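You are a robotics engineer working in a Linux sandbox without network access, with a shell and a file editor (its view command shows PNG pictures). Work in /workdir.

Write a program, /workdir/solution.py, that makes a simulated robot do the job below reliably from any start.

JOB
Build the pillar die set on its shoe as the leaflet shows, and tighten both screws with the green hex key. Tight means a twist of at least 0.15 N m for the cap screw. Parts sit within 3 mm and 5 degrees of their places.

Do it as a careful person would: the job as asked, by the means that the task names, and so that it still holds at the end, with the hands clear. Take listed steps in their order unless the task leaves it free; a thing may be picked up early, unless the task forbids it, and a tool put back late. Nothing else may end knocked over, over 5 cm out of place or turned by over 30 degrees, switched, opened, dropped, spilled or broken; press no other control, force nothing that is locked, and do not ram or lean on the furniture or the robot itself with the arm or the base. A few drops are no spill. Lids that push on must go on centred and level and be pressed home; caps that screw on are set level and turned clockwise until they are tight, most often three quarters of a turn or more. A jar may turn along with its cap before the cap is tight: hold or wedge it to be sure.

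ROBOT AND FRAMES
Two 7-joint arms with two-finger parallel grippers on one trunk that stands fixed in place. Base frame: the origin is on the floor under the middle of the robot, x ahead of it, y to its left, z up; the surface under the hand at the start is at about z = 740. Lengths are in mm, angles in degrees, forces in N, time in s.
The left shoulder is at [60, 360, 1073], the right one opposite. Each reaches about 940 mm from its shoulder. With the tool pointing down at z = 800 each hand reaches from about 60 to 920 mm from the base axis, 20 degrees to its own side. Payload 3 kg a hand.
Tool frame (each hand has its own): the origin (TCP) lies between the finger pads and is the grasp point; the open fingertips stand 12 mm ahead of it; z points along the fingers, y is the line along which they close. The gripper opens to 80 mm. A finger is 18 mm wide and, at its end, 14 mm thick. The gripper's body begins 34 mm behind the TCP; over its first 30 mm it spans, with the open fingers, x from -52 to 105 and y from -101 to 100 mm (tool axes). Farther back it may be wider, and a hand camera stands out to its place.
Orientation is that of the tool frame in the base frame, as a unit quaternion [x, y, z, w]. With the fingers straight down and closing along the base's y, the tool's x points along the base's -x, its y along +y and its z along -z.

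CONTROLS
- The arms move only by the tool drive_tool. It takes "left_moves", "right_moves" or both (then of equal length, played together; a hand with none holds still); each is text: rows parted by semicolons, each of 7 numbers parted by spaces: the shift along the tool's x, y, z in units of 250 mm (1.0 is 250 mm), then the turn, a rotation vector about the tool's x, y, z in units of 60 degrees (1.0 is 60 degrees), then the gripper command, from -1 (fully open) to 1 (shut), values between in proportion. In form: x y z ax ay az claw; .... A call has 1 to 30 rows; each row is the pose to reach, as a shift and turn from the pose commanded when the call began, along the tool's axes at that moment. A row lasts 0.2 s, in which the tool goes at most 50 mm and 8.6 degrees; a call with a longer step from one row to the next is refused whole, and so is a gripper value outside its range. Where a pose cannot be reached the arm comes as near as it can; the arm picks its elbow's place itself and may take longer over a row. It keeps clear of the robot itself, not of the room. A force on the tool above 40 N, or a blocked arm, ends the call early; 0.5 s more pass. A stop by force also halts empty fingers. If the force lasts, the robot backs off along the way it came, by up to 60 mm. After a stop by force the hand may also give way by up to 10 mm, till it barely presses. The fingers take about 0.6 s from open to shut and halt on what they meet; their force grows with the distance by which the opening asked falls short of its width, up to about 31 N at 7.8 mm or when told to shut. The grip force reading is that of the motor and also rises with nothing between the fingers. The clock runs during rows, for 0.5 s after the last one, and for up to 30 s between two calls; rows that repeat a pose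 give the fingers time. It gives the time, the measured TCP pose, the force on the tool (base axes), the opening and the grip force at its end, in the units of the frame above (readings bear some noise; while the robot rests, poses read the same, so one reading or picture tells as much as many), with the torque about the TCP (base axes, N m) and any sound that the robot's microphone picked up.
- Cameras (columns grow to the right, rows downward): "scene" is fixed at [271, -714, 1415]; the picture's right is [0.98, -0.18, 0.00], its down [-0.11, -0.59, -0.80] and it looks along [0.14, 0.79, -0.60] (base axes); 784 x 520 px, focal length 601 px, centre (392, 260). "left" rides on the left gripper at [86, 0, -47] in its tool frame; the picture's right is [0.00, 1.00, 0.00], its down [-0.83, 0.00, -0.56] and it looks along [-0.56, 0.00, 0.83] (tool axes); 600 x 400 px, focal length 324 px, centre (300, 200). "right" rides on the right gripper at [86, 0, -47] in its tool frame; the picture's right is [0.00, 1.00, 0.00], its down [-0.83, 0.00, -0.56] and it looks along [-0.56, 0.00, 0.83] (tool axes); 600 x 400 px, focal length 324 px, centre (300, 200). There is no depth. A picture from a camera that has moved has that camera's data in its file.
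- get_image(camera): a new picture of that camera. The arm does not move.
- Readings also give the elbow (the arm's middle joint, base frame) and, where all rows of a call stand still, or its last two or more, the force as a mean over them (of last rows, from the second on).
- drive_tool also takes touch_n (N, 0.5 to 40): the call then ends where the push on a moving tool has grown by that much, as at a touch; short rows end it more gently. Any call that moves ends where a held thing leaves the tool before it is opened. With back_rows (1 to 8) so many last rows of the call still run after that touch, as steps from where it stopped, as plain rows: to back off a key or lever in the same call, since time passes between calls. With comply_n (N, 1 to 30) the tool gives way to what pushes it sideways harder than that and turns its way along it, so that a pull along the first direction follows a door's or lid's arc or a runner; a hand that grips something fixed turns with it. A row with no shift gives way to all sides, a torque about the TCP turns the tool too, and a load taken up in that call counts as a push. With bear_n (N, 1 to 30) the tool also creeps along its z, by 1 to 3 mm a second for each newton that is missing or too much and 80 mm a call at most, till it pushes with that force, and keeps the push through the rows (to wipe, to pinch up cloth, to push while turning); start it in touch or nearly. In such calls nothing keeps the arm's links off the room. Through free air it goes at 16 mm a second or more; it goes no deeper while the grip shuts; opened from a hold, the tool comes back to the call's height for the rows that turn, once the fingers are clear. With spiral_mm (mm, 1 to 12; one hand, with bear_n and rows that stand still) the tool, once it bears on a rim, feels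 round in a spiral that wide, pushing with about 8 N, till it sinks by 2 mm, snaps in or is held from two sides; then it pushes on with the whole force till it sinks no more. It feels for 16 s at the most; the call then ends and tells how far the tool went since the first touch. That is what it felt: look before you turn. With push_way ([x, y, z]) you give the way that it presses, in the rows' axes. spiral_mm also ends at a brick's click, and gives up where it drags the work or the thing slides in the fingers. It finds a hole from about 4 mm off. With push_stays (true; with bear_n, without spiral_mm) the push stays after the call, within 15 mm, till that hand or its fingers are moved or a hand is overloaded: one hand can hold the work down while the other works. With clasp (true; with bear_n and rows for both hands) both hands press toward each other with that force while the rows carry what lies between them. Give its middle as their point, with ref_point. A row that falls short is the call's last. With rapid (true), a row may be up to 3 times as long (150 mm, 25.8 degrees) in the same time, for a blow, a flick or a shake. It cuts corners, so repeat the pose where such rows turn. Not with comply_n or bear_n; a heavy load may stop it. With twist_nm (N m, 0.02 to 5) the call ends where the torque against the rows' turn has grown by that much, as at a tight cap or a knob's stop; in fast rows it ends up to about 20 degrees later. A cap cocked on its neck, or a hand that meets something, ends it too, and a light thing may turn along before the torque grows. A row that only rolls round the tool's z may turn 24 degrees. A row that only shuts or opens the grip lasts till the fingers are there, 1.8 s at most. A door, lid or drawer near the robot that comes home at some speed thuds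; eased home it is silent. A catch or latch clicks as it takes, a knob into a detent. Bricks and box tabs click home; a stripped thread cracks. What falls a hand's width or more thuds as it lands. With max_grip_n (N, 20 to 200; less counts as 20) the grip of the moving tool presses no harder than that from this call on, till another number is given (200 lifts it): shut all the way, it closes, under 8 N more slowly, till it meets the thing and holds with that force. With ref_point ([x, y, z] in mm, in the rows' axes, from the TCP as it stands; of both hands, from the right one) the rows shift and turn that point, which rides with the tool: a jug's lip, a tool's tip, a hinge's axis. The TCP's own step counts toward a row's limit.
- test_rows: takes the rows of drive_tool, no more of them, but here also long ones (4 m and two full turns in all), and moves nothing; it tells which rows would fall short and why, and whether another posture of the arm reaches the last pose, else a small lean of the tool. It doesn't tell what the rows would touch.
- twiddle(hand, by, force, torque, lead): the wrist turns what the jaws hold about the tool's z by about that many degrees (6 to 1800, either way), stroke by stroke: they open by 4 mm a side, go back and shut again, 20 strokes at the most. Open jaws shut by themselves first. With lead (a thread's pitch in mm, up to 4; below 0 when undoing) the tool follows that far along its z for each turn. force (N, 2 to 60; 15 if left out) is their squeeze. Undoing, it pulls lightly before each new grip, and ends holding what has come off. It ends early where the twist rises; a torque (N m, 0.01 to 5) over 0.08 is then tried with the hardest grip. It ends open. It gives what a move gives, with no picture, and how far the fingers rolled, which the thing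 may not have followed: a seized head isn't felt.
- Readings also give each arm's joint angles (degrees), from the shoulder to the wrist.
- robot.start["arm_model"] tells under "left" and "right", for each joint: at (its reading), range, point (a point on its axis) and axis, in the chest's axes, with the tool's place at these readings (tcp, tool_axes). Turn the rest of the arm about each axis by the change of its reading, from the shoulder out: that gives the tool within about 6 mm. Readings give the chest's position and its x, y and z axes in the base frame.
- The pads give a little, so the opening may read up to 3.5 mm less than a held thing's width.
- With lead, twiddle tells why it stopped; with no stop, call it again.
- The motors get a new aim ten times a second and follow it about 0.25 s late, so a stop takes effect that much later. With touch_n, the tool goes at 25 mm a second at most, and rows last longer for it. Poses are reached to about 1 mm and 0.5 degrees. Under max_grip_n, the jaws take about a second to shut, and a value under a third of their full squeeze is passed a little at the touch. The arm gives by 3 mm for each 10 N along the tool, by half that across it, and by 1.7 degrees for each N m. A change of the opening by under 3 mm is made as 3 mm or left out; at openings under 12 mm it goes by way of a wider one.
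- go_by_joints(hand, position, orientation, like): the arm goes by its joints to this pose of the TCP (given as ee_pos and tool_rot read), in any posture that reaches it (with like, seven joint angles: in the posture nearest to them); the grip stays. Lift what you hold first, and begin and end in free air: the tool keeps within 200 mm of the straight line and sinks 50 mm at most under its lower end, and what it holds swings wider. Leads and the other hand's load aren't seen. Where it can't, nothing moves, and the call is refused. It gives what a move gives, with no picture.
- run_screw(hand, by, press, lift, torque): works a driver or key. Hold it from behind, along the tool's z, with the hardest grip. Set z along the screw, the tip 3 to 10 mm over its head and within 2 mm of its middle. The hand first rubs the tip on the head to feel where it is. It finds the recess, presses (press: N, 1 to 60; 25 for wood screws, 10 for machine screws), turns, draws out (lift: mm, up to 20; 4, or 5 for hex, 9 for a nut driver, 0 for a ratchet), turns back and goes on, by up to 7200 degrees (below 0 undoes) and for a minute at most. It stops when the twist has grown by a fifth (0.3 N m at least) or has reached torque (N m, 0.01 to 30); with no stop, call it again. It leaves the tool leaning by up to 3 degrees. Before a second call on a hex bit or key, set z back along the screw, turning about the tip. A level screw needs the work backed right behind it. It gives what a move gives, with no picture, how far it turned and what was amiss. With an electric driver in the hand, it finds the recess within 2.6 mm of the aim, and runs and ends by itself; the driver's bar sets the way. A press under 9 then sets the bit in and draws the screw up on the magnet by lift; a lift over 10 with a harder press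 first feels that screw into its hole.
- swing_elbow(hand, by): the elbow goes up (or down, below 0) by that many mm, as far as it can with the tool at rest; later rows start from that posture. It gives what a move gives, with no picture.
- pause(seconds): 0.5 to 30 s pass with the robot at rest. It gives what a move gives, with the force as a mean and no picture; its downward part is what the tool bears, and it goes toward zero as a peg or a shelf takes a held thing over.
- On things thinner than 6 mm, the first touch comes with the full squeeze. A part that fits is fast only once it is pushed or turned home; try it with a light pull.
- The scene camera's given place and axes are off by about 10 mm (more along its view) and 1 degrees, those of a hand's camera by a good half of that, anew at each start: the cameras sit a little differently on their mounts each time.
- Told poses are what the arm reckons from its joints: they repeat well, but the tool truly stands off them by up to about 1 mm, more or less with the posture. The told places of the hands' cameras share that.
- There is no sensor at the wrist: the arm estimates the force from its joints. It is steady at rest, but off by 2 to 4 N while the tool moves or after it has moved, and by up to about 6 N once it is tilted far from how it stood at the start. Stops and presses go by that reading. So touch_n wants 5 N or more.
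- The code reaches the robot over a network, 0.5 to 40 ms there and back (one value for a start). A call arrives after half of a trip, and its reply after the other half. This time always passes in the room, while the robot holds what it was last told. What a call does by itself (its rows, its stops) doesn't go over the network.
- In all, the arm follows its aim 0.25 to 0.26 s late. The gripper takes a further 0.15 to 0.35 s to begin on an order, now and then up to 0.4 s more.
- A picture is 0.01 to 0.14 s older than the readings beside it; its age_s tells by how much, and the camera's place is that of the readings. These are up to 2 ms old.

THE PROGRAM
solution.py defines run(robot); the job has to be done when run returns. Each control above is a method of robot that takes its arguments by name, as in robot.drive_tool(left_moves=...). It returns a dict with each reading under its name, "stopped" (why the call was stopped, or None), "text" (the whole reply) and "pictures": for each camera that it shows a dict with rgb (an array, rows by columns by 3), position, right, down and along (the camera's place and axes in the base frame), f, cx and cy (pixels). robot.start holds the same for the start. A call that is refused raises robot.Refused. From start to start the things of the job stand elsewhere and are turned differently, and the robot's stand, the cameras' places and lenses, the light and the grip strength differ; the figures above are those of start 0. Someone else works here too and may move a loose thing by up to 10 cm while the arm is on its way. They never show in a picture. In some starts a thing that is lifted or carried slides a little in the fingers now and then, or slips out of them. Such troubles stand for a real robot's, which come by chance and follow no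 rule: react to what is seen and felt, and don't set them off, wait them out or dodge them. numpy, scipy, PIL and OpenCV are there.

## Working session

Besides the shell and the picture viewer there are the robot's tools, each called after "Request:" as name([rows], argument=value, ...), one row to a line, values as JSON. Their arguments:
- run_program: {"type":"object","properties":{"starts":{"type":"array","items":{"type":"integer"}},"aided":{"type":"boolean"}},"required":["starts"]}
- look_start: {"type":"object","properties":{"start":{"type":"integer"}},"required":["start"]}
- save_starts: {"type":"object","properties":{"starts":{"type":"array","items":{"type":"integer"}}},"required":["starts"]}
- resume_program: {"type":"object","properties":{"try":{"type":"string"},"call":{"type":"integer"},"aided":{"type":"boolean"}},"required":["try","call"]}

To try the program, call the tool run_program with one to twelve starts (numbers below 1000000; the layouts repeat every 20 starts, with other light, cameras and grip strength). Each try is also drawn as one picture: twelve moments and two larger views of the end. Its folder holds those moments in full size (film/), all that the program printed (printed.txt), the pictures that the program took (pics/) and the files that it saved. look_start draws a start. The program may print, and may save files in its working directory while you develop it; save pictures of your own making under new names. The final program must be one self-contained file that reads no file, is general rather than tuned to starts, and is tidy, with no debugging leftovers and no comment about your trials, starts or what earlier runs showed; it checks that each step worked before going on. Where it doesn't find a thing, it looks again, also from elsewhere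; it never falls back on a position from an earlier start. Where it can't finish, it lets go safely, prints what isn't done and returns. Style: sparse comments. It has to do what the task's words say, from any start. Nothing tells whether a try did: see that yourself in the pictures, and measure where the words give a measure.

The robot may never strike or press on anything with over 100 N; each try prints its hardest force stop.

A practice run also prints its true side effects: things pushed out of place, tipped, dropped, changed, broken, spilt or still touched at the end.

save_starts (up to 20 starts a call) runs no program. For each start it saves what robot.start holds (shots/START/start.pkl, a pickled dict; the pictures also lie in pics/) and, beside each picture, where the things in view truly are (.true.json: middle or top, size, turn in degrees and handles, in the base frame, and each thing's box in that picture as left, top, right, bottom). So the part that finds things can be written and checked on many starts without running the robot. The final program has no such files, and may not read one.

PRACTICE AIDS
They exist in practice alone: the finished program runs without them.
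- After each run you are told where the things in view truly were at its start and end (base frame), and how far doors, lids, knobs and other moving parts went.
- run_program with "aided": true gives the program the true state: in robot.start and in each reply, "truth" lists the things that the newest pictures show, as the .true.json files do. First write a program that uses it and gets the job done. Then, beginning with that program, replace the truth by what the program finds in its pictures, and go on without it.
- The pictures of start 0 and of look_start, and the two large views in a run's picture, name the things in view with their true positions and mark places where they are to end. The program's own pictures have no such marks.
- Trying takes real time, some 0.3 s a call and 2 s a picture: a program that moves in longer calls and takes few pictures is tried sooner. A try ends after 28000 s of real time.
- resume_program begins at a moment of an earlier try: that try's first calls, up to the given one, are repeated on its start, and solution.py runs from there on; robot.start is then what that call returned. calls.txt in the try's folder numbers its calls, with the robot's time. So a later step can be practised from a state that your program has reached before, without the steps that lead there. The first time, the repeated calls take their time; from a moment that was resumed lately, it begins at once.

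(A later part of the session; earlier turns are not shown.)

View /workdir/runs/030_start211/film.png

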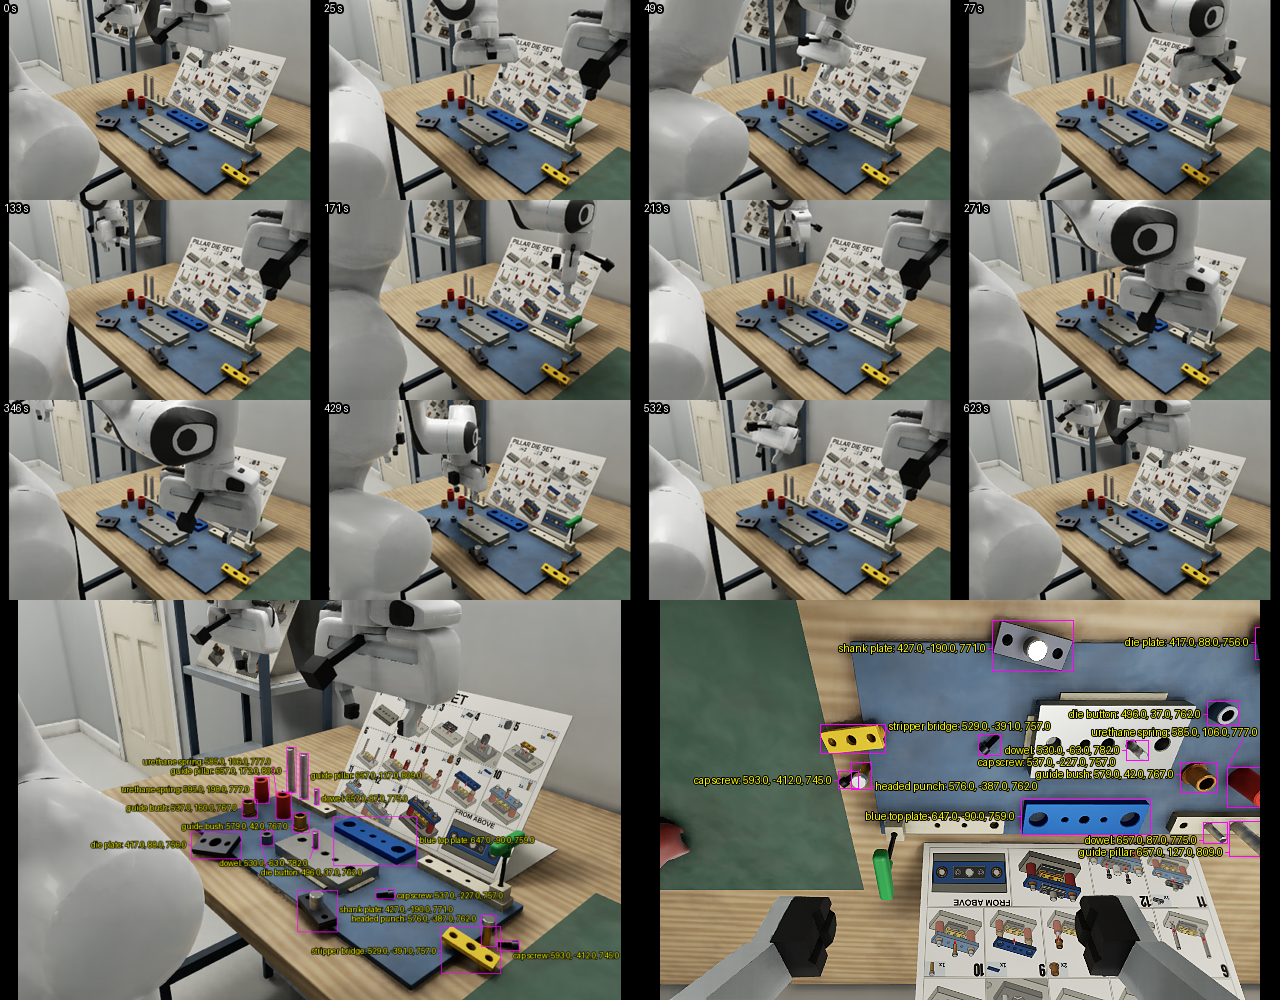

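View /workdir/runs/030_start214/film.png

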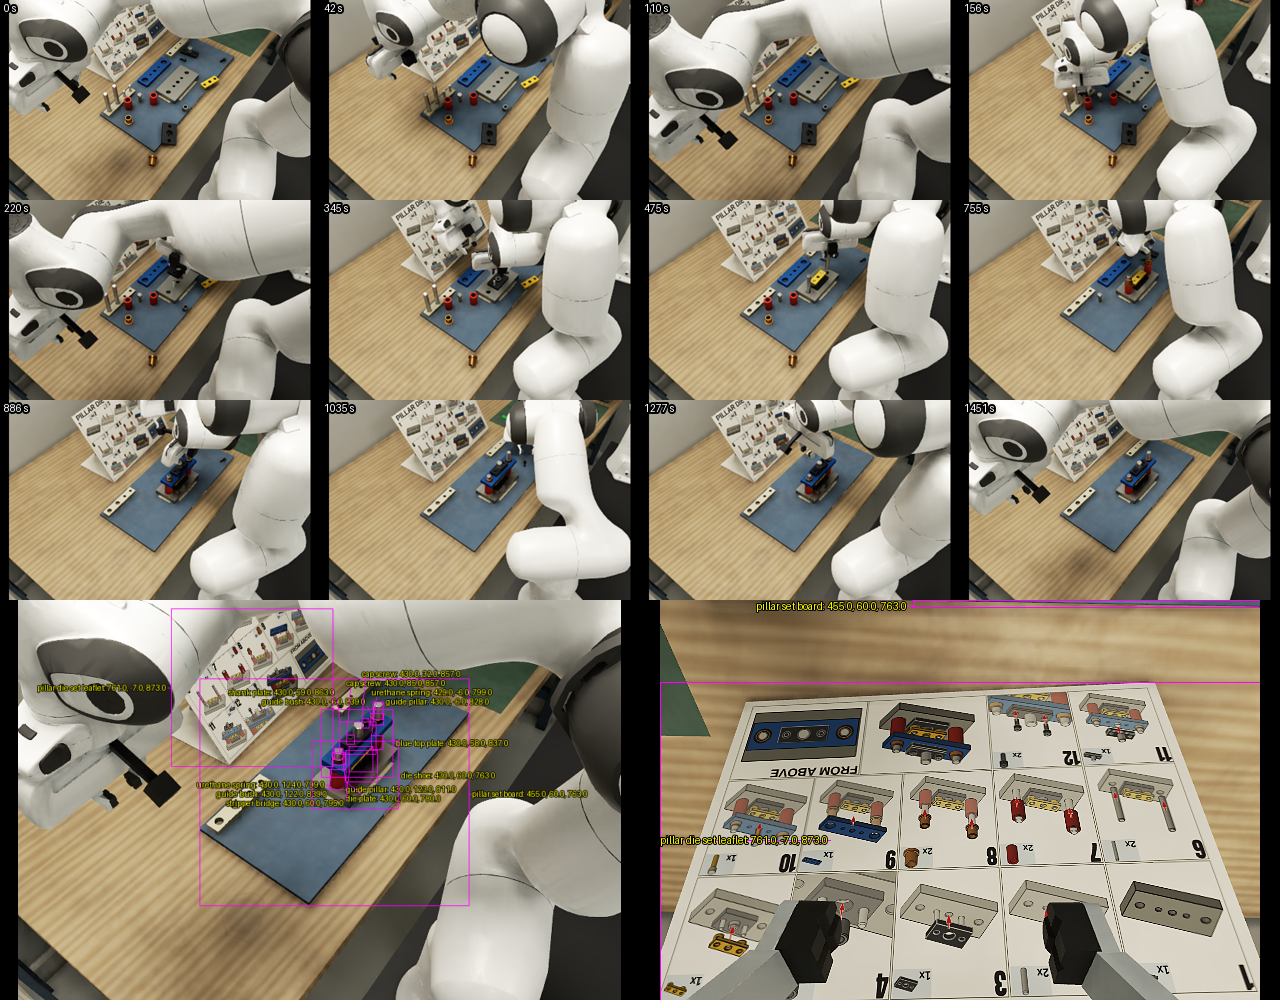

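```bash
cd /workdir/dev; cat src/46_plan*; cat src/48_steps*
```

```text
# ---------------------------------------------------------------- choosing grips

ACROSS, ALONG, AXIAL = turn(Z, 90) @ DOWN, DOWN, turn(X, 90) @ DOWN

# Where the pads may take a part: the way they close, the middle between them, the width, a cost.
SITES = {
    DOWEL: [(ALONG, z * Z, 10, 0) for z in (17, 11, 0)],
    PILLAR: [(ALONG, z * Z, 16, 0) for z in (46, 34, 18, 0)],
    DIE_PLATE: [(ACROSS, y * Y, 52, abs(y) / 12) for y in (0, -16, 16)] + [(AXIAL, 18 * X, 12, 3)],
    BUTTON: [(ALONG, z * Z, 21.6, 0) for z in (6, 0)] + [(AXIAL, 0 * Z, 20, 3)],
    BRIDGE: [(ACROSS, [0, y, 5.6], 28, abs(y) / 20) for y in (0, -14, 14, -27, 27)] + [(ALONG, 5.6 * Z, 76, 1.5)]
            + [(ALONG, -3 * Z, 73.5, 2)] + [(AXIAL, y * Y, 18, 3) for y in (-27, 27)] + [(ACROSS, [0, y, -4], 19.5, 1) for y in (-27, 27)],
    SPRING: [(ALONG, z * Z, 30, 0) for z in (19, 12, 0)] + [(AXIAL, 0 * Z, 50, 3)],
    BUSH: [(ALONG, z * Z, 23.6, 0) for z in (10, 4)] + [(ALONG, -12.5 * Z, 30.5, 1.5), (AXIAL, 0 * Z, 30, 3)],
    TOP_PLATE: [(ACROSS, y * Y, 52, abs(y) / 8) for y in (0, -16, 16)] + [(AXIAL, 18 * X, 14, 3)],
    PUNCH: [(ALONG, 18.2 * Z, 17.8, 0), (ALONG, 0 * Z, 11.6, 0.5), (ALONG, -8 * Z, 11.6, 1), (AXIAL, 0 * Z, 45, 3)],
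    SHANK_PLATE: [(ACROSS, [0, y, -12], 30, abs(y) / 14) for y in (0, -20, 20)] + [(ALONG, -12 * Z, 76, 2.5)]
                 + [(way, 9 * Z, 20, 1.5) for way in (ACROSS, ALONG)],
    SCREW: [(ALONG, 10 * Z, 12.9, 0), (ALONG, -6 * Z, 7.2, 2), (AXIAL, 0 * Z, 28, 3)],
    KEY: [(ACROSS, 42.4 * Z, 16, 0), (ALONG, 42.4 * Z, 70, 1), (ALONG, 8 * Z, 6.4, 2)],
}
OFFSETS = (0, 2), (0, 6.5), (0, 9), (0, 12.5), (0, 14), (-5, 5), (5, 5), (-6, 8), (6, 8), (-7, 10), (7, 10)
PAD = np.array([(x, 0, z) for x in np.arange(-8.5, 9) for z in np.arange(-7.5, 12)])
FINGERTIPS = FINGER_SKIN[FINGER_SKIN[:, 2] > -35]


@dataclass
class Grip:
    """The tool's pose in the part's frame. The jaws may come down aside of it and push the part over as they close."""
    tool: np.ndarray
    width: float
    cost: float
    aside: float = 0


@dataclass
class Reach:
    """A way for an arm to stand at a part: the tool's pose, the part's, the joints, and how far the jaws may open."""
    cost: float
    tool: np.ndarray = None
    part: np.ndarray = None
    joints: np.ndarray = None
    opening: float = 0


@dataclass
class Plan:
    cost: float
    arm: Arm = None
    grip: Grip = None
    pick: Reach = None
    place: Reach = None


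def fingers_at(width):
    return np.vstack([apply(F, FINGERTIPS) for F in finger_poses(width)])


@functools.cache
def grips(kind):
    found = []
    for way, point, width, cost in SITES[kind]:
        for roll, (x, z) in itertools.product(range(-180, 180, 6), OFFSETS):
            T = shifted(way, point) @ turn(Y, roll) @ pose([-x, 0, -z])
            distances = np.max([kind.shape.distance(apply(T, PAD + side * width / 2 * Y)) for side in (-1, 1)], axis=0)
            touch = PAD[distances < max(distances.min(), 0) + 0.12]
            span = np.linalg.norm(np.ptp(touch, axis=0)) if distances.min() < 0.8 else 0
            if (span > 5.5 and kind.shape.distance(apply(T, fingers_at(width))).min() > -0.6
                    and kind.shape.distance(apply(T, HAND_SKIN[HAND_SKIN[:, 2] > -115])).min() > 4):
                lever = np.linalg.norm(apply(T, touch.mean(0)) - kind.weight_at)
                depth = np.minimum(9 - np.abs(touch[:, 0]), 12 - touch[:, 2]).max()
                found.append(Grip(T, width, cost + 14 / span + 4 / depth - 0.5 + abs(touch[:, 0].mean()) / 8 + 0.2 * lever / span))
    return found + [Grip(g.tool, g.width, g.cost + 2, aside) for g in found for aside in (-7, 7) if not kind.round and g.width < 56]


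def pinches(kind, place):
    """Grips on any two opposite sides of a part as it lies; they serve to get it out of a tight place."""
    points, found = apply(place, skin(kind.shape, max(kind.shape.radius / 14, 1.2))), []
    low, high = points[:, 2].min(), points[:, 2].max()
    for yaw, tilt in itertools.product(range(0, 180, 10), (0, -12, 12, -26, 26)):
        R = turn(Z, yaw) @ turn(Y, tilt) @ DOWN
        for x, tips in itertools.product(np.linspace(-1, 1, 19) * (kind.shape.radius + 2), np.arange(high - 4, max(low, high - 20), -1.5)):
            T = shifted(R, np.r_[place[:2, 3] + x * unit(R[:2, 0]), tips + 12 * -R[2, 2] + 9 * abs(R[2, 0])])
            local = apply(inv(T), points)
            outside = np.maximum(np.abs(local[:, 0]) - 9, local[:, 2] - 12)
            held = local[outside < -1]
            width = np.ptp(held[:, 1]) if len(held) > 20 else 0
            if 5 < width < 72 and np.ptp(local[outside < 1, 1]) < width + 1.2:
                a, b = held[held[:, 1] < held[:, 1].min() + 0.6], held[held[:, 1] > held[:, 1].max() - 0.6]
                skew = np.maximum(np.maximum(a.min(0) - b.max(0), b.min(0) - a.max(0)), 0)[::2].max() / width
                middle = (a.mean(0) + b.mean(0)) / 2
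                lever = np.linalg.norm(apply(T, middle)[:2] - apply(place, kind.weight_at)[:2])
                cost = 2 + 10 * skew + lever / 8 + 6 / max(12 - middle[2], 1) + 4 / max(9 - abs(middle[0]), 1)
                found += [Grip(inv(place) @ T @ pose(middle * Y) @ turn(Z, flip), width, cost) for flip in (0, 180) if skew < 0.25]
    return found


def tilt_cost(tools):
    tilt, slant = np.degrees(np.arccos(np.clip(-tools[..., 2, 2], -1, 1))), np.degrees(np.arcsin(np.abs(tools[..., 2, 1]).clip(0, 1)))
    return np.where((tilt < 62) & (slant < 32), (tilt / 36) ** 2 + (slant / 20) ** 2, np.inf)


def crowding(relief, tools, width, aside):
    """For each tool pose, a cost for how little room the gripper has there, and the jaws' opening."""
    costs, openings = np.full((2, len(tools)), np.inf), np.zeros(len(tools))
    left = np.flatnonzero(relief.headroom(spread(tools, fingers_at(width)), 1) > 1.2)
    for penalty, play, beside in ((3.5, 2.5, 1), (1.2, 4, 2), (0, 7, 4)):
        opening = min(width + 2 * (play + abs(aside)), 80)
        left = left[relief.headroom(spread(tools[left], fingers_at(opening)), beside) > 1.2]
        costs[0, left], openings[left] = penalty, opening
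    left = np.flatnonzero(openings)
    for penalty, beside, above in ((3.5, 4, 1.6), (1.2, 8, 4), (0, 11, 6)):
        left = left[relief.headroom(spread(tools[left], HAND_SKIN), beside) > above]
        costs[1, left] = penalty
    return 0.7 * costs.max(0) + 0.3 * costs.sum(0), openings


def reaches(cell, arms, relief, places, extra, grip, weight, bound, aside=0):
    """For each arm the cheapest way to hold the grip with the part at one of the places."""
    tools = places @ grip.tool @ pose(aside * Y)
    cost = extra + weight * tilt_cost(tools)
    some = np.flatnonzero(cost < bound)
    penalty, openings = crowding(relief, tools[some], grip.width, aside)
    cost, best = cost[some] + penalty, {arm: Reach(bound) for arm in arms}
    for k, arm in itertools.product(np.argsort(cost)[:40], arms):
        if cost[k] + 0.3 < best[arm].cost:
            joints, strain = cell.posture(arm, tools[some[k]], moving=0.3)
            total = cost[k] + strain + cell.misgivings(arm, tools[some[k]])
            if total < best[arm].cost and (lifted := arm.follow(joints, raised(tools[some[k]], 200))) is not None:
                total += max(arm.linkage.strain(lifted).clip(max=12) - 4, 0) + cell.cramp(arm, lifted) / 2
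                best[arm] = min(best[arm], Reach(total, tools[some[k]], places[some[k]], joints, openings[k]), key=lambda reach: reach.cost)
    return best


def plan_move(cell, relief, starts, choice, places, extra, bound, weight=1.3, spared=None):
    """The cheapest grip that takes a part from one of the starts to one of the places, each of which has an extra cost."""
    floors = [(g.cost + tilt_cost(starts @ g.tool).min(), (extra + weight * tilt_cost(places @ g.tool)).min(), g) for g in choice]
    best, idle = Plan(bound), [arm for arm in cell.arms if arm.load is None and arm is not spared]
    for to_pick, to_place, grip in sorted(floors, key=lambda floor: floor[0] + floor[1]):
        if to_pick + to_place + 0.8 > best.cost:
            break
        picks = reaches(cell, idle, relief, starts, grip.cost, grip, 1, best.cost - to_place - 0.4, grip.aside)
        arms = [arm for arm in idle if picks[arm].tool is not None]
        if arms:
            for arm, place in reaches(cell, arms, relief, places, extra, grip, weight, best.cost - min(picks[a].cost for a in arms)).items():
                if place.tool is not None and picks[arm].cost + place.cost < best.cost:
                    best = Plan(picks[arm].cost + place.cost, arm, grip, picks[arm], place)
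    return best if best.arm else None


def free_spots(relief, near, count=5):
    """Level places on the board with the most room round them."""
    flat = (relief.height == 0).astype(np.uint8)
    room = cv2.distanceTransform((relief.height <= 0).astype(np.uint8), cv2.DIST_L2, 5)
    x, y = np.mgrid[:flat.shape[0], :flat.shape[1]] + relief.ORIGIN[:, None, None]
    worth = (np.minimum(room, 70) - np.hypot(x - near[0], y - near[1]) / 25) * (cv2.distanceTransform(flat, cv2.DIST_L2, 5) > 42)
    spots = []
    while len(spots) < count and worth.max() > 0:
        spots.append(np.array([x.flat[worth.argmax()], y.flat[worth.argmax()], 0.0]))
        worth[np.hypot(x - spots[-1][0], y - spots[-1][1]) < 35] = 0
    return spots


def grounded(kind, T):
    return pose(-Z * (kind.shape.corners @ T[2, :3]).min(), T[:3, :3])


def leaning(kind, rest):
    """Turns in which the part may be let go so that it comes to that rest, with their costs."""
    corners = apply(rest, kind.shape.corners)
    foot = corners[corners[:, 2] < corners[:, 2].min() + 0.3] - apply(rest, kind.weight_at)
    sides = (Y, foot[:, 0].max()), (-Y, -foot[:, 0].min()), (X, -foot[:, 1].min()), (-X, foot[:, 1].max())
    return [(rest, 0)] + [(turn(axis, lean) @ rest, lean / 8) for axis, side in sides for lean in (6, 12, 18)
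                          if lean <= 0.45 * np.degrees(np.arctan2(side, -foot[0, 2]))]
# ---------------------------------------------------------------- the leaflet's steps

@dataclass(eq=False)
class Step:
    """A part goes into or over its guide. Entry and seat are heights of its centre; it may be let go up to drop above the seat."""
    kind: Kind
    guide: Kind
    y: float
    entry: float
    seat: float
    drop: float
    part: Part = None
    socket: float = 0
    tight: bool = False

    def __str__(self):
        return self.kind.name + (' on the left' if self.y > 0 else ' on the right' if self.y < 0 else '')


def leaflet_steps():
    rows = ((DOWEL, None, DOWEL_Y, 44.5, 30.5, 6), (DIE_PLATE, DOWEL, 0, 59, 28, 6), (BUTTON, DIE_PLATE, 0, 44, 32, 6),
            (BRIDGE, DOWEL, 0, 62, 43, 6), (PILLAR, None, PILLAR_Y, 78, 59, 6), (SPRING, PILLAR, PILLAR_Y, 140, 47, 40),
            (BUSH, PILLAR, PILLAR_Y, 130, 87, 24), (TOP_PLATE, PILLAR, 0, 122, 85, 6), (PUNCH, TOP_PLATE, 0, 114.5, 78.5, 22),
            (SHANK_PLATE, TOP_PLATE, 0, 119.5, 111, 3), (SCREW, SHANK_PLATE, DOWEL_Y, 120, 105, 6))
    return [Step(kind, guide, side, *heights) for kind, guide, y, *heights in rows for side in sorted({y, -y}, reverse=True)]


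HOLDER = Step(KEY, None, 0, 85, 66, 3)

# Costs: of one more move, of the worst fitting that is tried, of a place from which a part can't be fitted, of the worst move at all.
DETOUR, DEAR, NO_NEARER, HOPELESS = 10, 14, 24, 38
PUSH_GAP = 4


def at_height(T, z):
    return shifted(T, T[:3, 2] * (z - T[2, 3]) / T[2, 2])


def way_in(scene, step, z):
    """The part's pose, by its guides as they were measured, when its centre is at that height."""
    if step.kind is KEY:
        return at_height(RACK_SEATS[KEY][0], z)
    guides = [p.pose for p in scene.guides(step)] or [scene.shoe]
    if step.guide is None or not step.guide.round:
        along = guides[0][:3, 1] * np.sign(guides[0][1, 1])
        return at_height(pose(guides[0][:3, 3] + step.y * along, swing(Y, along * [1, 1, 0])[:3, :3]), z)
    if len(guides) == 1:
        return at_height(pose(guides[0][:3, 3], swing(Z, guides[0][:3, 2])[:3, :3]), z)
    a, b = sorted((at_height(T, z + step.kind.bottom)[:3, 3] for T in guides), key=lambda p: p[1])
    return at_height(shifted(swing(Y, b - a), (a + b) / 2), z)


def plan_fitting(scene, step, relief, starts, bound):
    drops = np.linspace(0, step.drop, int(step.drop / 4) + 2)
    turns = [S for S in step.kind.symmetries() if S[2, 2] > 0]
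    places = np.array([way_in(scene, step, step.seat + drop) @ S for drop in drops for S in turns])
    extra = np.repeat(drops * (0.05 + 0.9 / step.drop), len(turns))
    return plan_move(scene.cell, relief, alike(step.kind, starts), grips(step.kind), places, extra, bound)


def alike(kind, poses):
    return (np.reshape(poses, (-1, 1, 4, 4)) @ kind.symmetries()).reshape(-1, 4, 4)


def onward_costs(scene, step, relief, places):
    """What it would cost to fit the part from each of the places; inf where it has no room."""
    room = relief.headroom(spread(places, step.kind.skin), 8) > -0.5
    costs = np.where(room, NO_NEARER, np.inf)
    plan = room.any() and plan_fitting(scene, step, relief, places[room][::5], DEAR)
    for k in np.flatnonzero(room) if plan else ():
        pick = reaches(scene.cell, [plan.arm], relief, alike(step.kind, places[k]), plan.grip.cost, plan.grip, 1, DEAR - plan.place.cost)
        if pick[plan.arm].tool is not None:
            costs[k] = pick[plan.arm].cost + plan.place.cost
    return costs


def plan_setting_down(scene, step, part, bound):
    """A move to a free place on the board from which the part is easier to fit. Its cost includes the fitting."""
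    relief, kind, places, extra = scene.relief(part), part.kind, [], []
    frames = np.array([shifted(turn(Z, yaw), spot) for spot in free_spots(relief, part.pose[:3, 3]) for yaw in range(0, 360, 30)])
    start, present = max(itertools.product(alike(kind, part.pose), kind.rests), key=lambda pair: pair[0][2, :3] @ pair[1][2, :3])
    for rest in kind.rests if len(frames) else ():
        if rest is present or kind.steady(rest):
            onward = onward_costs(scene, step, relief, frames @ grounded(kind, rest))
            in_the_open = np.linalg.norm(frames[:, :2, 3] - start[:2, 3], axis=1).min() < 25
            if rest is not present:
                onward[onward == NO_NEARER] = min(onward.min() + DETOUR, NO_NEARER)
            elif in_the_open:
                onward[onward == NO_NEARER] += DETOUR
            as_it_lies = [(rest @ swing(start[2, :3], rest[2, :3]), 2.5)] if rest is present else []
            for T, cost in leaning(kind, rest) + as_it_lies:
                places.append(frames @ grounded(kind, T))
                extra.append(onward + cost + np.arange(len(frames)) / 100)
    if places:
        places, extra = np.concatenate(places), np.concatenate(extra)
        plan = plan_move(scene.cell, relief, alike(kind, start), grips(kind), places, extra, bound, 1)
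        bound = plan.cost - 2 if plan else bound
        pinch = bound > DEAR and kind is not TOP_PLATE
        return pinch and plan_move(scene.cell, relief, start[None], pinches(kind, start), places, extra, bound, 1) or plan


def plan_getting_rid(scene, arm):
    """Where the arm can put down what it holds: at rest if the grip allows, else as it is held."""
    part, relief = arm.load, scene.cell.relief
    frames = np.array([shifted(turn(Z, yaw), spot) for spot in free_spots(relief, arm.tool[:3, 3]) for yaw in range(0, 360, 30)])
    turns = [(rest @ S, 0) for rest in part.kind.rests if part.kind.steady(rest) for S in part.kind.symmetries(30)]
    turns.append((arm.tool @ part.in_hand, 8))
    places = np.concatenate([frames @ shifted(grounded(part.kind, T), 2 * Z) for T, _ in turns]) if len(frames) else np.zeros((0, 4, 4))
    grip, extra = Grip(inv(part.in_hand), arm.width, 0), np.repeat([cost for _, cost in turns], len(frames))
    place = reaches(scene.cell, [arm], relief, places, extra, grip, 1, 30)[arm]
    return None if place.tool is None else Plan(place.cost, arm, grip, None, place)


def grip_costs(kind, relief, T, shifts):
    """For each shift of a part, the cost of the easiest grip on it from straight above."""
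    costs, offsets = np.full(len(shifts), float(DEAR)), np.array([pose(d) - pose() for d in shifts])
    for grip in (grip for grip in grips(kind) if not grip.aside):
        tools = T @ kind.symmetries(30) @ grip.tool
        for tool in tools[tools[:, 2, 2] < -0.997]:
            some = costs > grip.cost
            costs[some] = np.minimum(costs[some], grip.cost + crowding(relief, tool + offsets[some], grip.width, 0)[0])
    return costs


def push_starts(relief, points, middle, stroke):
    """The best tool poses from which the shut jaws slide the points by that stroke."""
    way, tips, strokes, options = turn(Z, heading(stroke)), fingers_at(0), np.outer(np.linspace(0, 1, 8), stroke), []
    local = apply(inv(way), points - middle * [1, 1, 0])
    for yaw, tilt, aside in itertools.product(range(0, 360, 15), (0, -9, 9), (0, -8, 8)):
        R = turn(Z, yaw) @ turn(Y, tilt) @ DOWN
        ends = apply(R, tips[tips[:, 2] > -9])
        ahead = local[np.abs(local[:, 1] - aside) < ends[:, 1].max() - 2]
        T = shifted(way @ shifted(R, [ahead[:, 0].min(initial=0) - PUSH_GAP - ends[:, 0].max(), aside, 0]), middle * [1, 1, 0])
        T = shifted(T, Z * max(2 - relief.headroom(apply(T, tips) + strokes[:, None], 2).min(), local[:, 2].min() + 14 - T[2, 3]))
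        met = np.mean(ahead[:, 2] > T[2, 3] + ends[:, 2].min() + 2) if len(ahead) else 0
        if met > 0.35 and relief.headroom(apply(T, HAND_SKIN) + strokes[:, None], 8).min() > 5:
            options.append((abs(tilt) / 10 + abs(aside) / 8 + abs(np.sin(np.radians(2 * yaw))) - 3 * met, T))
    return [T for _, T in sorted(options, key=first)[:6]]


def plan_push(scene, part):
    """A stroke of the shut jaws that slides a part with no room round it to a better place: the arm, its start, the shift."""
    relief, points = scene.relief(part), apply(part.pose, skin(part.kind.shape, 2.5))
    middle = apply(part.pose, part.kind.weight_at)
    strokes = np.array([length * turn(Z, heading(part.pose[:3, 1]) + yaw)[:3, 0]
                        for yaw in range(0, 360, 15) for length in (8, 11, 14, 17, 20, 24, 30, 42, 55)])
    room = cv2.distanceTransform((relief.height < points[:, 2].max()).astype(np.uint8), cv2.DIST_L2, 5)
    costs = grip_costs(part.kind, relief, part.pose, strokes)
    costs -= np.minimum(room[tuple((middle[:2] + strokes[:, :2] - relief.ORIGIN).astype(int).T)], 70) / 15
    costs += 3 * (relief.at(middle + strokes, -10) < relief.at(middle) - 3)
    if not part.kind.round:
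        costs += 5 * np.abs(np.sin(np.radians(2 * (heading(strokes.T) - heading(part.pose[:3, 1])))))
    for stroke in strokes[np.argsort(costs)]:
        if relief.headroom(points + np.outer(np.linspace(0, 1, 8), stroke)[:, None], -2).min() > -2.5:
            for T in push_starts(relief, points, middle, stroke):
                strain, arm = min(((scene.cell.posture(arm, T)[1], arm) for arm in scene.cell.arms), key=first)
                if strain < 6:
                    return arm, T, stroke


def plan_step(scene, step, parts):
    """Which of the parts to take and how, and whether that move fits it or only sets it down."""
    best, bound = None, DEAR
    for part in parts:
        plan = plan_fitting(scene, step, scene.relief(part), part.pose, bound)
        if plan:
            best, bound = (part, plan, True), plan.cost
    bound = bound - 1.5 if best else HOPELESS
    for part in parts if bound > 6 else ():
        plan = plan_setting_down(scene, step, part, bound)
        if plan:
            best, bound = (part, plan, False), plan.cost
    return best
```

```bash
cd /workdir/dev; cat src/50_job*; cat src/60_run*
```

```text
# ---------------------------------------------------------------- taking, fitting and putting down

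class Fitter:
    def __init__(self, cell, scene):
        self.cell, self.scene = cell, scene

    def hover(self, arm, T, reach):
        self.cell.travel(arm, T, arm.follow(reach.joints, T))

    def grasp(self, part, plan, wary):
        arm, scene, shape = plan.arm, self.scene, part.kind.shape
        arm.jaws(plan.pick.opening)
        self.hover(arm, shifted(plan.pick.tool, 50 * Z), plan.pick)
        views = [arm.view(self.cell.other(arm).gripper())]
        others = [(BOARD, np.eye(4))] + scene.things(part)
        T = fit(shape, plan.pick.part, views, stiffness([2, 2, 0.5], [1.5, 1.5, 4]), others, (7, 5, 4, 3, 2, 2))[0]
        note('sighted', part.kind.name, round(support(shape, T, views, others), 2), twist_between(plan.pick.part, T) * [1, 1, 1, 57.3, 57.3, 57.3], views[0].index)  # dev
        if wary and support(shape, T, views, others) < 0.3 or misfit(part.kind, T, plan.pick.part)[0] > 5:
            scene.forget(part)
            raise Trouble(f'the {part.kind.name} is not where it was')
        if wary and scene.review(views, part):
            raise Trouble(f'something has moved near the {part.kind.name}')
        goal = T @ inv(plan.pick.part) @ plan.pick.tool
        goal = shifted(goal, (plan.pick.tool[2, 3] - goal[2, 3]) / 2 * Z)
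        scene.forget(part)
        stopped = arm.move(shifted(goal, 30 * Z), 15) or arm.move(shifted(goal, 5 * Z), 5, touch_n=7) or arm.move(goal, 1.5, touch_n=6)
        if stopped and arm.tool[2, 3] > goal[2, 3] + 2.5:
            raise Trouble(f'something is in the way at the {part.kind.name}')
        if stopped:
            arm.move(shifted(goal, (arm.tool[2, 3] + 0.5 - goal[2, 3]) * Z))
        arm.jaws(0)
        part.in_hand = inv(arm.tool) @ T
        part.in_hand[1, 3] = inv(plan.grip.tool)[1, 3]
        note('gripped', part.kind.name, 'want', round(plan.grip.width, 1), 'got', arm.width, 'off', twist_between(goal, arm.tool)[:3])  # dev
        arm.load = part
        return -4.5 < arm.width - plan.grip.width < 2.5 and arm.width > 2

    def take(self, part, plan, wary):
        if not self.grasp(part, plan, wary) or plan.arm.shift(22 * Z, 6):
            self.let_go(plan.arm, plan.pick.opening, 0)
            self.scene.forget(part)
            raise Trouble(f'the {part.kind.name} could not be lifted')

    def let_go(self, arm, opening, rise):
        part, arm.load = arm.load, None
        part.pose = arm.tool @ part.in_hand
        arm.jaws(max(opening, arm.width + 5))
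        arm.rest()
        arm.shift(12 * Z, 4)
        arm.shift(rise * Z, 25)

    def watch(self, arm, points, earlier):
        """A view of the points from the other hand, from the side; from further off where there is no room near by."""
        look = functools.partial(self.cell.look, self.cell.other(arm), points, earlier=earlier, partner=arm,
                                 things=self.scene.assembly() + arm.gripper(), pitches=(-36, -24, -12, 0))
        return look((205, 250, 310)) or look((370, 420))

    def gauge(self, arm, views):
        """Measures how the part sits in the hand, and where its guides stand; gives the change in mm and degrees."""
        part, scene = arm.load, self.scene
        shape, around = part.kind.shape, scene.assembly()
        prior = stiffness([2, 0.8, 2], [1, 3, 1], arm.tool)

        def tried(x, z, roll):
            T = arm.tool @ shifted(turn(Y, roll), [x, 0, z]) @ part.in_hand
            T = fit(shape, T, views, prior, around, (8, 6, 4, 3, 2))[0]
            return np.mean([support(shape, T, [view], around) for view in views]), T

        best = tried(0, 0, 0)
        note('   in hand', round(best[0], 2), twist_between(part.in_hand, inv(arm.tool) @ best[1]) * [1, 1, 1, 57.3, 57.3, 57.3])  # dev
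        if best[0] < 0.55:
            others = [tried(*start) for start in itertools.product((-5, 0, 5), (-5, 0, 5, 10), (-24, -10, 0, 10, 24))]
            best = max([(best[0] + 0.07, best[1])] + others, key=first)
        T, = scene.refit(views, [(shape, best[1], prior)])
        note('   gauged', [round(support(shape, T, [v], around), 2) for v in views], twist_between(part.in_hand, inv(arm.tool) @ T) * [1, 1, 1, 57.3, 57.3, 57.3], [round(float(v.camera[:3, 2] @ arm.tool[:3, 1]), 2) for v in views], [int(v.project(T[:3, 3])[1]) for v in views])  # dev
        change = misfit(part.kind, part.in_hand, inv(arm.tool) @ T)
        part.in_hand = inv(arm.tool) @ T
        return change

    def insert(self, step, part, plan):
        arm, scene, cell = plan.arm, self.scene, self.cell
        watcher, release = cell.other(arm), plan.place.part[2, 3]
        spin = inv(way_in(scene, step, release)) @ plan.place.part

        def tool_at(z):
            return way_in(scene, step, z) @ spin @ inv(part.in_hand)

        def height():
            return (arm.tool @ part.in_hand)[2, 3]

        def both_views():
            return [arm.view()] + [watcher.view(arm.gripper()) for _ in side]

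        def measure(views):
            change, tool = self.gauge(arm, views), tool_at(release)
            if gap(tool, plan.place.tool)[1] > 8 and (angle(tool[:3, 2], -Z) > 64 or arm.follow(arm.joints, tool) is None):
                raise Trouble(f'the {step} has turned in the fingers')
            return change

        self.hover(arm, tool_at(step.entry + 20), plan.place)
        arm.bound_for = [plan.place.joints, arm.joints]
        own = [arm.view()]
        mouth = apply(way_in(scene, step, step.entry), part.kind.skin[part.kind.skin[:, 2] < part.kind.bottom + 12])
        side = self.watch(arm, np.vstack([mouth, mouth + 20 * Z])[::3], own)
        change = measure(own + side)
        for attempt in range(4):
            arm.move(tool_at(step.entry + 7), 10, touch_n=8)
            if attempt or max(change) > 2.5:
                measure(both_views())
            arm.move(tool_at(step.entry + 3), 4, touch_n=8)
            room = cell.relief.headroom(apply(tool_at(release), np.vstack([fingers_at(arm.width), HAND_SKIN])), 1)
            lowest = max(release + max(1.2 - room, 0), step.seat)
            if arm.move(tool_at(lowest), 2.5, touch_n=7) and attempt and height() > lowest + 3:
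                note('   stopped at', round(height(), 1))  # dev
                arm.feel_for_hole(9, 4)
                note('   spiralled', arm.said.splitlines()[-4:])  # dev
            note('lowered', step, 'to', round(height(), 1), 'aim', round(lowest, 1), 'F', arm.force, 'off', twist_between(tool_at(height()), arm.tool)[:2])  # dev
            if height() < min(lowest + 3, step.entry - 1) or attempt and height() < step.entry - 6:
                break
        else:
            raise Trouble(f'the {step} does not go in')
        self.let_go(arm, plan.place.opening, step.entry - step.seat + 15)
        views = both_views()
        arm.bound_for = []
        if not self.confirm(step, part, views):
            raise Trouble(f'the {step} is not on its seat')

    def confirm(self, step, part, views, least=0.38):
        """Tells whether the part has come to its seat; takes more views where these leave a doubt."""
        scene, shape, seat = self.scene, part.kind.shape, way_in(self.scene, step, step.seat)
        around, prior = scene.assembly() + [(BOARD, np.eye(4))], stiffness([0.8, 0.8, 2], 1.5)
        part.last, part.pose = seat, None
        for enough in (0.5, least):
            if enough == least or not views:
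                self.cell.relief = scene.relief(more=[(shape, way_in(scene, step, step.entry))])
                views = views + scene.close_views(apply(seat, part.kind.top * Z), 190, 2)
            adjust(views, [], around, [(shape, seat)], (3, 2))
            starts = wobbles(part.kind, seat) + [way_in(scene, step, z) for z in np.arange(step.seat + 3, step.entry + 1, 3)]
            fits = [fit(shape, start, views, prior, around, (3, 3, 2))[0] for start in starts]
            tries = [(support(shape, T, views, around), T) for T in fits]
            merit, T = max(tries, key=lambda tried: tried[0] + 0.07 * is_seated(part.kind, tried[1], seat))
            note('confirm', step, round(merit, 2), T[:3, 3], 'lean', T[:2, 2] * 57.3, 'yaw', round(heading(T[:3, 0]), 1), 'profile', [(int(T[2, 3].round()), round(float(m), 2)) for m, T in tries[:5]])  # dev
            seated = merit > enough and is_seated(part.kind, T, seat)
            if seated and merit < CLEAR:
                seated = scene.search(views, part).find(part.kind, seat[:2, 3], (50, 50))[0] < SURE
            if seated:
                part.pose, = scene.refit(views, [(shape, T, prior)])
                part.fitted, step.part = part is not scene.key, part
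                break
        if not seated and merit > CLEAR:
            part.pose = T
        scene.update()
        return seated

    def set_down(self, part, plan):
        arm = plan.arm
        self.hover(arm, shifted(plan.place.part @ inv(part.in_hand), 30 * Z), plan.place)
        self.gauge(arm, [arm.view()])
        goal = plan.place.part @ inv(part.in_hand)
        goal = shifted(goal, Z * max(0.6 - apply(goal, fingers_at(plan.place.opening))[:, 2].min(), 0))
        if arm.move(shifted(goal, 4 * Z), 5, touch_n=7) or arm.move(goal, 1.5, touch_n=6):
            arm.shift(0.6 * Z)
        self.let_go(arm, plan.place.opening, 40)
        self.scene.forget(part)

    def push(self, part, arm, start, stroke):
        note('PUSH', part.kind.name, arm.side, start[:3, 3], stroke)  # dev
        arm.jaws(0)
        self.cell.travel(arm, shifted(start, 40 * Z))
        if not (arm.move(shifted(start, 15 * Z), 10) or arm.move(start, 2.5, touch_n=7)):
            arm.move(shifted(start, stroke), 4, touch_n=10)
            arm.move(shifted(arm.tool, -4 * unit(stroke)))
            part.pose = shifted(part.pose, stroke)
        arm.shift(50 * Z, 15)
        arm.jaws(80)
        self.scene.forget(part)

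    def move_past_key(self, step, part):
        """The far hand holds the hex key up out of the way while the near one moves the part to open ground."""
        scene, key, plan = self.scene, self.scene.key, None
        stands = alike(KEY, key.pose)
        hold = plan_move(self.cell, scene.relief(key), stands, grips(KEY), stands, np.zeros(len(stands)), 20,
                         spared=self.cell.nearer(part.pose[:3, 3]))
        if hold:
            note('HOLD KEY', show(hold))  # dev
            hold.place = hold.pick
            self.take(key, hold, False)
            try:
                self.cell.park(hold.arm)
                if plan := plan_setting_down(scene, step, part, HOPELESS):
                    note('PLAN past key', show(plan))  # dev
                    self.take(part, plan, False)
                    self.set_down(part, plan)
            finally:
                self.insert(HOLDER, key, hold)
        return plan is not None

    def free(self, step, part):
        """Gets a part out of a place where no grip has room."""
        key = self.scene.key
        by_key = part is not key and key.pose is not None and gap(key.pose, part.pose)[0] < 150
        if push := plan_push(self.scene, part):
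            self.push(part, *push)
        elif not (by_key and self.move_past_key(step, part)):
            raise Lost(f'there is no room to take the {part.kind.name}')

    def square_up(self, step):
        """Draws the screwed-up plates back to the middle, where the tightening has pushed them round."""
        scene, plate = self.scene, step.part
        home = shifted(scene.shoe, (plate.pose[2, 3] - scene.shoe[2, 3]) * Z)
        for _ in range(3):
            note('SQUARE', misfit(plate.kind, plate.pose, home), [(p.kind.name[-6:], p.pose[:3, 3]) for p in scene.parts if p.kind in (BUSH, TOP_PLATE, SCREW)])  # dev
            choice = [grip for grip in grips(plate.kind) if grip.width > 25 and not grip.aside]
            starts, was = alike(plate.kind, plate.pose), plate.pose
            plan = plan_move(self.cell, scene.relief(plate), starts, choice, starts, np.zeros(len(starts)), 14)
            if plan is None or max(misfit(plate.kind, was, home)) < 1.4:
                return
            try:
                gripped = self.grasp(plate, plan, False)
                back = turn(Z, 90 - (heading(was[:3, 0]) - heading(home[:3, 0]) + 90) % 180)
                change = shifted(back, home[:3, 3] - apply(back, was[:3, 3]))
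                if gripped:
                    plan.arm.move(change @ plan.arm.tool, 0.7, touch_n=12)
                    for part in scene.parts:
                        if part.fitted and part.kind in (TOP_PLATE, PUNCH, SCREW):
                            part.pose = change @ part.pose
                    was = change @ was
                self.let_go(plan.arm, plan.pick.opening, 40)
            except Trouble as trouble:
                note('TROUBLE', trouble)  # dev
                self.recover()
            plate.pose, plate.fitted = was, True
            scene.update()
            if views := scene.close_views(was[:3, 3], 200, 2):
                scene.refit(views)
                scene.verify(plate, views)

    def recover(self):
        """Brings both hands up into free air, empty."""
        for arm in self.cell.arms:
            arm.bound_for = []
            points = np.vstack([fingers_at(arm.width)] + ([apply(arm.load.in_hand, arm.load.kind.skin)] if arm.load else []))
            room = self.cell.relief.headroom(apply(arm.tool, points), 10)
            with contextlib.suppress(Trouble):
                if room < 60:
                    arm.shift(min(60 - room, 120) * Z, 10)
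        for arm in self.cell.arms:
            for _ in range(3):
                with contextlib.suppress(Trouble):
                    if arm.load and (plan := plan_getting_rid(self.scene, arm)):
                        self.set_down(arm.load, plan)
            if arm.load:
                raise Lost(f'there is no place to put the {arm.load.kind.name} down')

    def build(self, step):
        self.cell.mishaps = []
        for attempt in range(12):
            plan, lifted = None, False
            try:
                parts = self.scene.loose_ones(step.kind)
                choice = plan_step(self.scene, step, parts)
                if choice is None:
                    self.free(step, parts[attempt % len(parts)])
                    continue
                part, plan, fits = choice
                note('PLAN', step, part.pose[:3, 3], angle(part.pose[:3, 2], Z).round(), 'fit' if fits else 'SET DOWN', show(plan))  # dev
                self.take(part, plan, attempt < 3)
                lifted = True
                if fits:
                    return self.insert(step, part, plan)
                self.set_down(part, plan)
            except Trouble as trouble:
                note('TROUBLE', trouble)  # dev
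                fell = lifted and fits and part.pose is None and plan.arm.load is None and plan.arm.claw > 0.9
                if plan and not fell:
                    self.cell.mishaps.append((plan.arm, plan.place.tool if lifted else plan.pick.tool))
                self.recover()
                if fell and gap(part.last, way_in(self.scene, step, step.seat))[0] < 150 and self.confirm(step, part, [], 0.45):
                    return
                if len(self.cell.mishaps) > 6:
                    break
        raise Lost(f'the {step} would not go in')
# ---------------------------------------------------------------- the job

class Job:
    def __init__(self, robot):
        self.cell = Cell(robot)
        self.scene = Scene(self.cell)
        self.steps = leaflet_steps()
        self.fitter = Fitter(self.cell, self.scene)
        self.driver = Screwdriver(self.fitter)

    def carry_out(self):
        if not RESUME:  # dev
            self.scene.set_up()  # dev
        self.scene.set_up()  # final
        for step in self.steps:
            if step.part:  # dev
                continue  # dev
            checkpoint(self, str(step))  # dev
            self.fitter.build(step)
        checkpoint(self, 'built')  # dev
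        self.driver.tighten(*self.steps[-2:])
        checkpoint(self, 'tight')  # dev
        self.fitter.square_up(self.steps[-3])

    def undone(self):
        missing = [f'fitting the {step}' for step in self.steps if step.part is None or not step.part.fitted]
        missing += [f'tightening the {step}' for step in self.steps if step.kind is SCREW and not step.tight]
        return missing + ['putting the hex key back'] * (self.scene.key.last is not None and not self.driver.key_is_home())


def run(robot):
    job = Job(robot)  # final
    job = started(robot)  # dev
    setbacks = Trouble, Lost, robot.Refused
    try:
        job.carry_out()
    except Exception as setback:
        note(_tb.format_exc())  # dev
        print(f'Stopped: {setback}.')
        with contextlib.suppress(*setbacks):
            job.fitter.recover()
    with contextlib.suppress(*setbacks):
        job.cell.withdraw()
    print('Not done: ' + ', '.join(job.undone()) + '.' if job.undone() else 'The die set is built and both screws are tight.')
```

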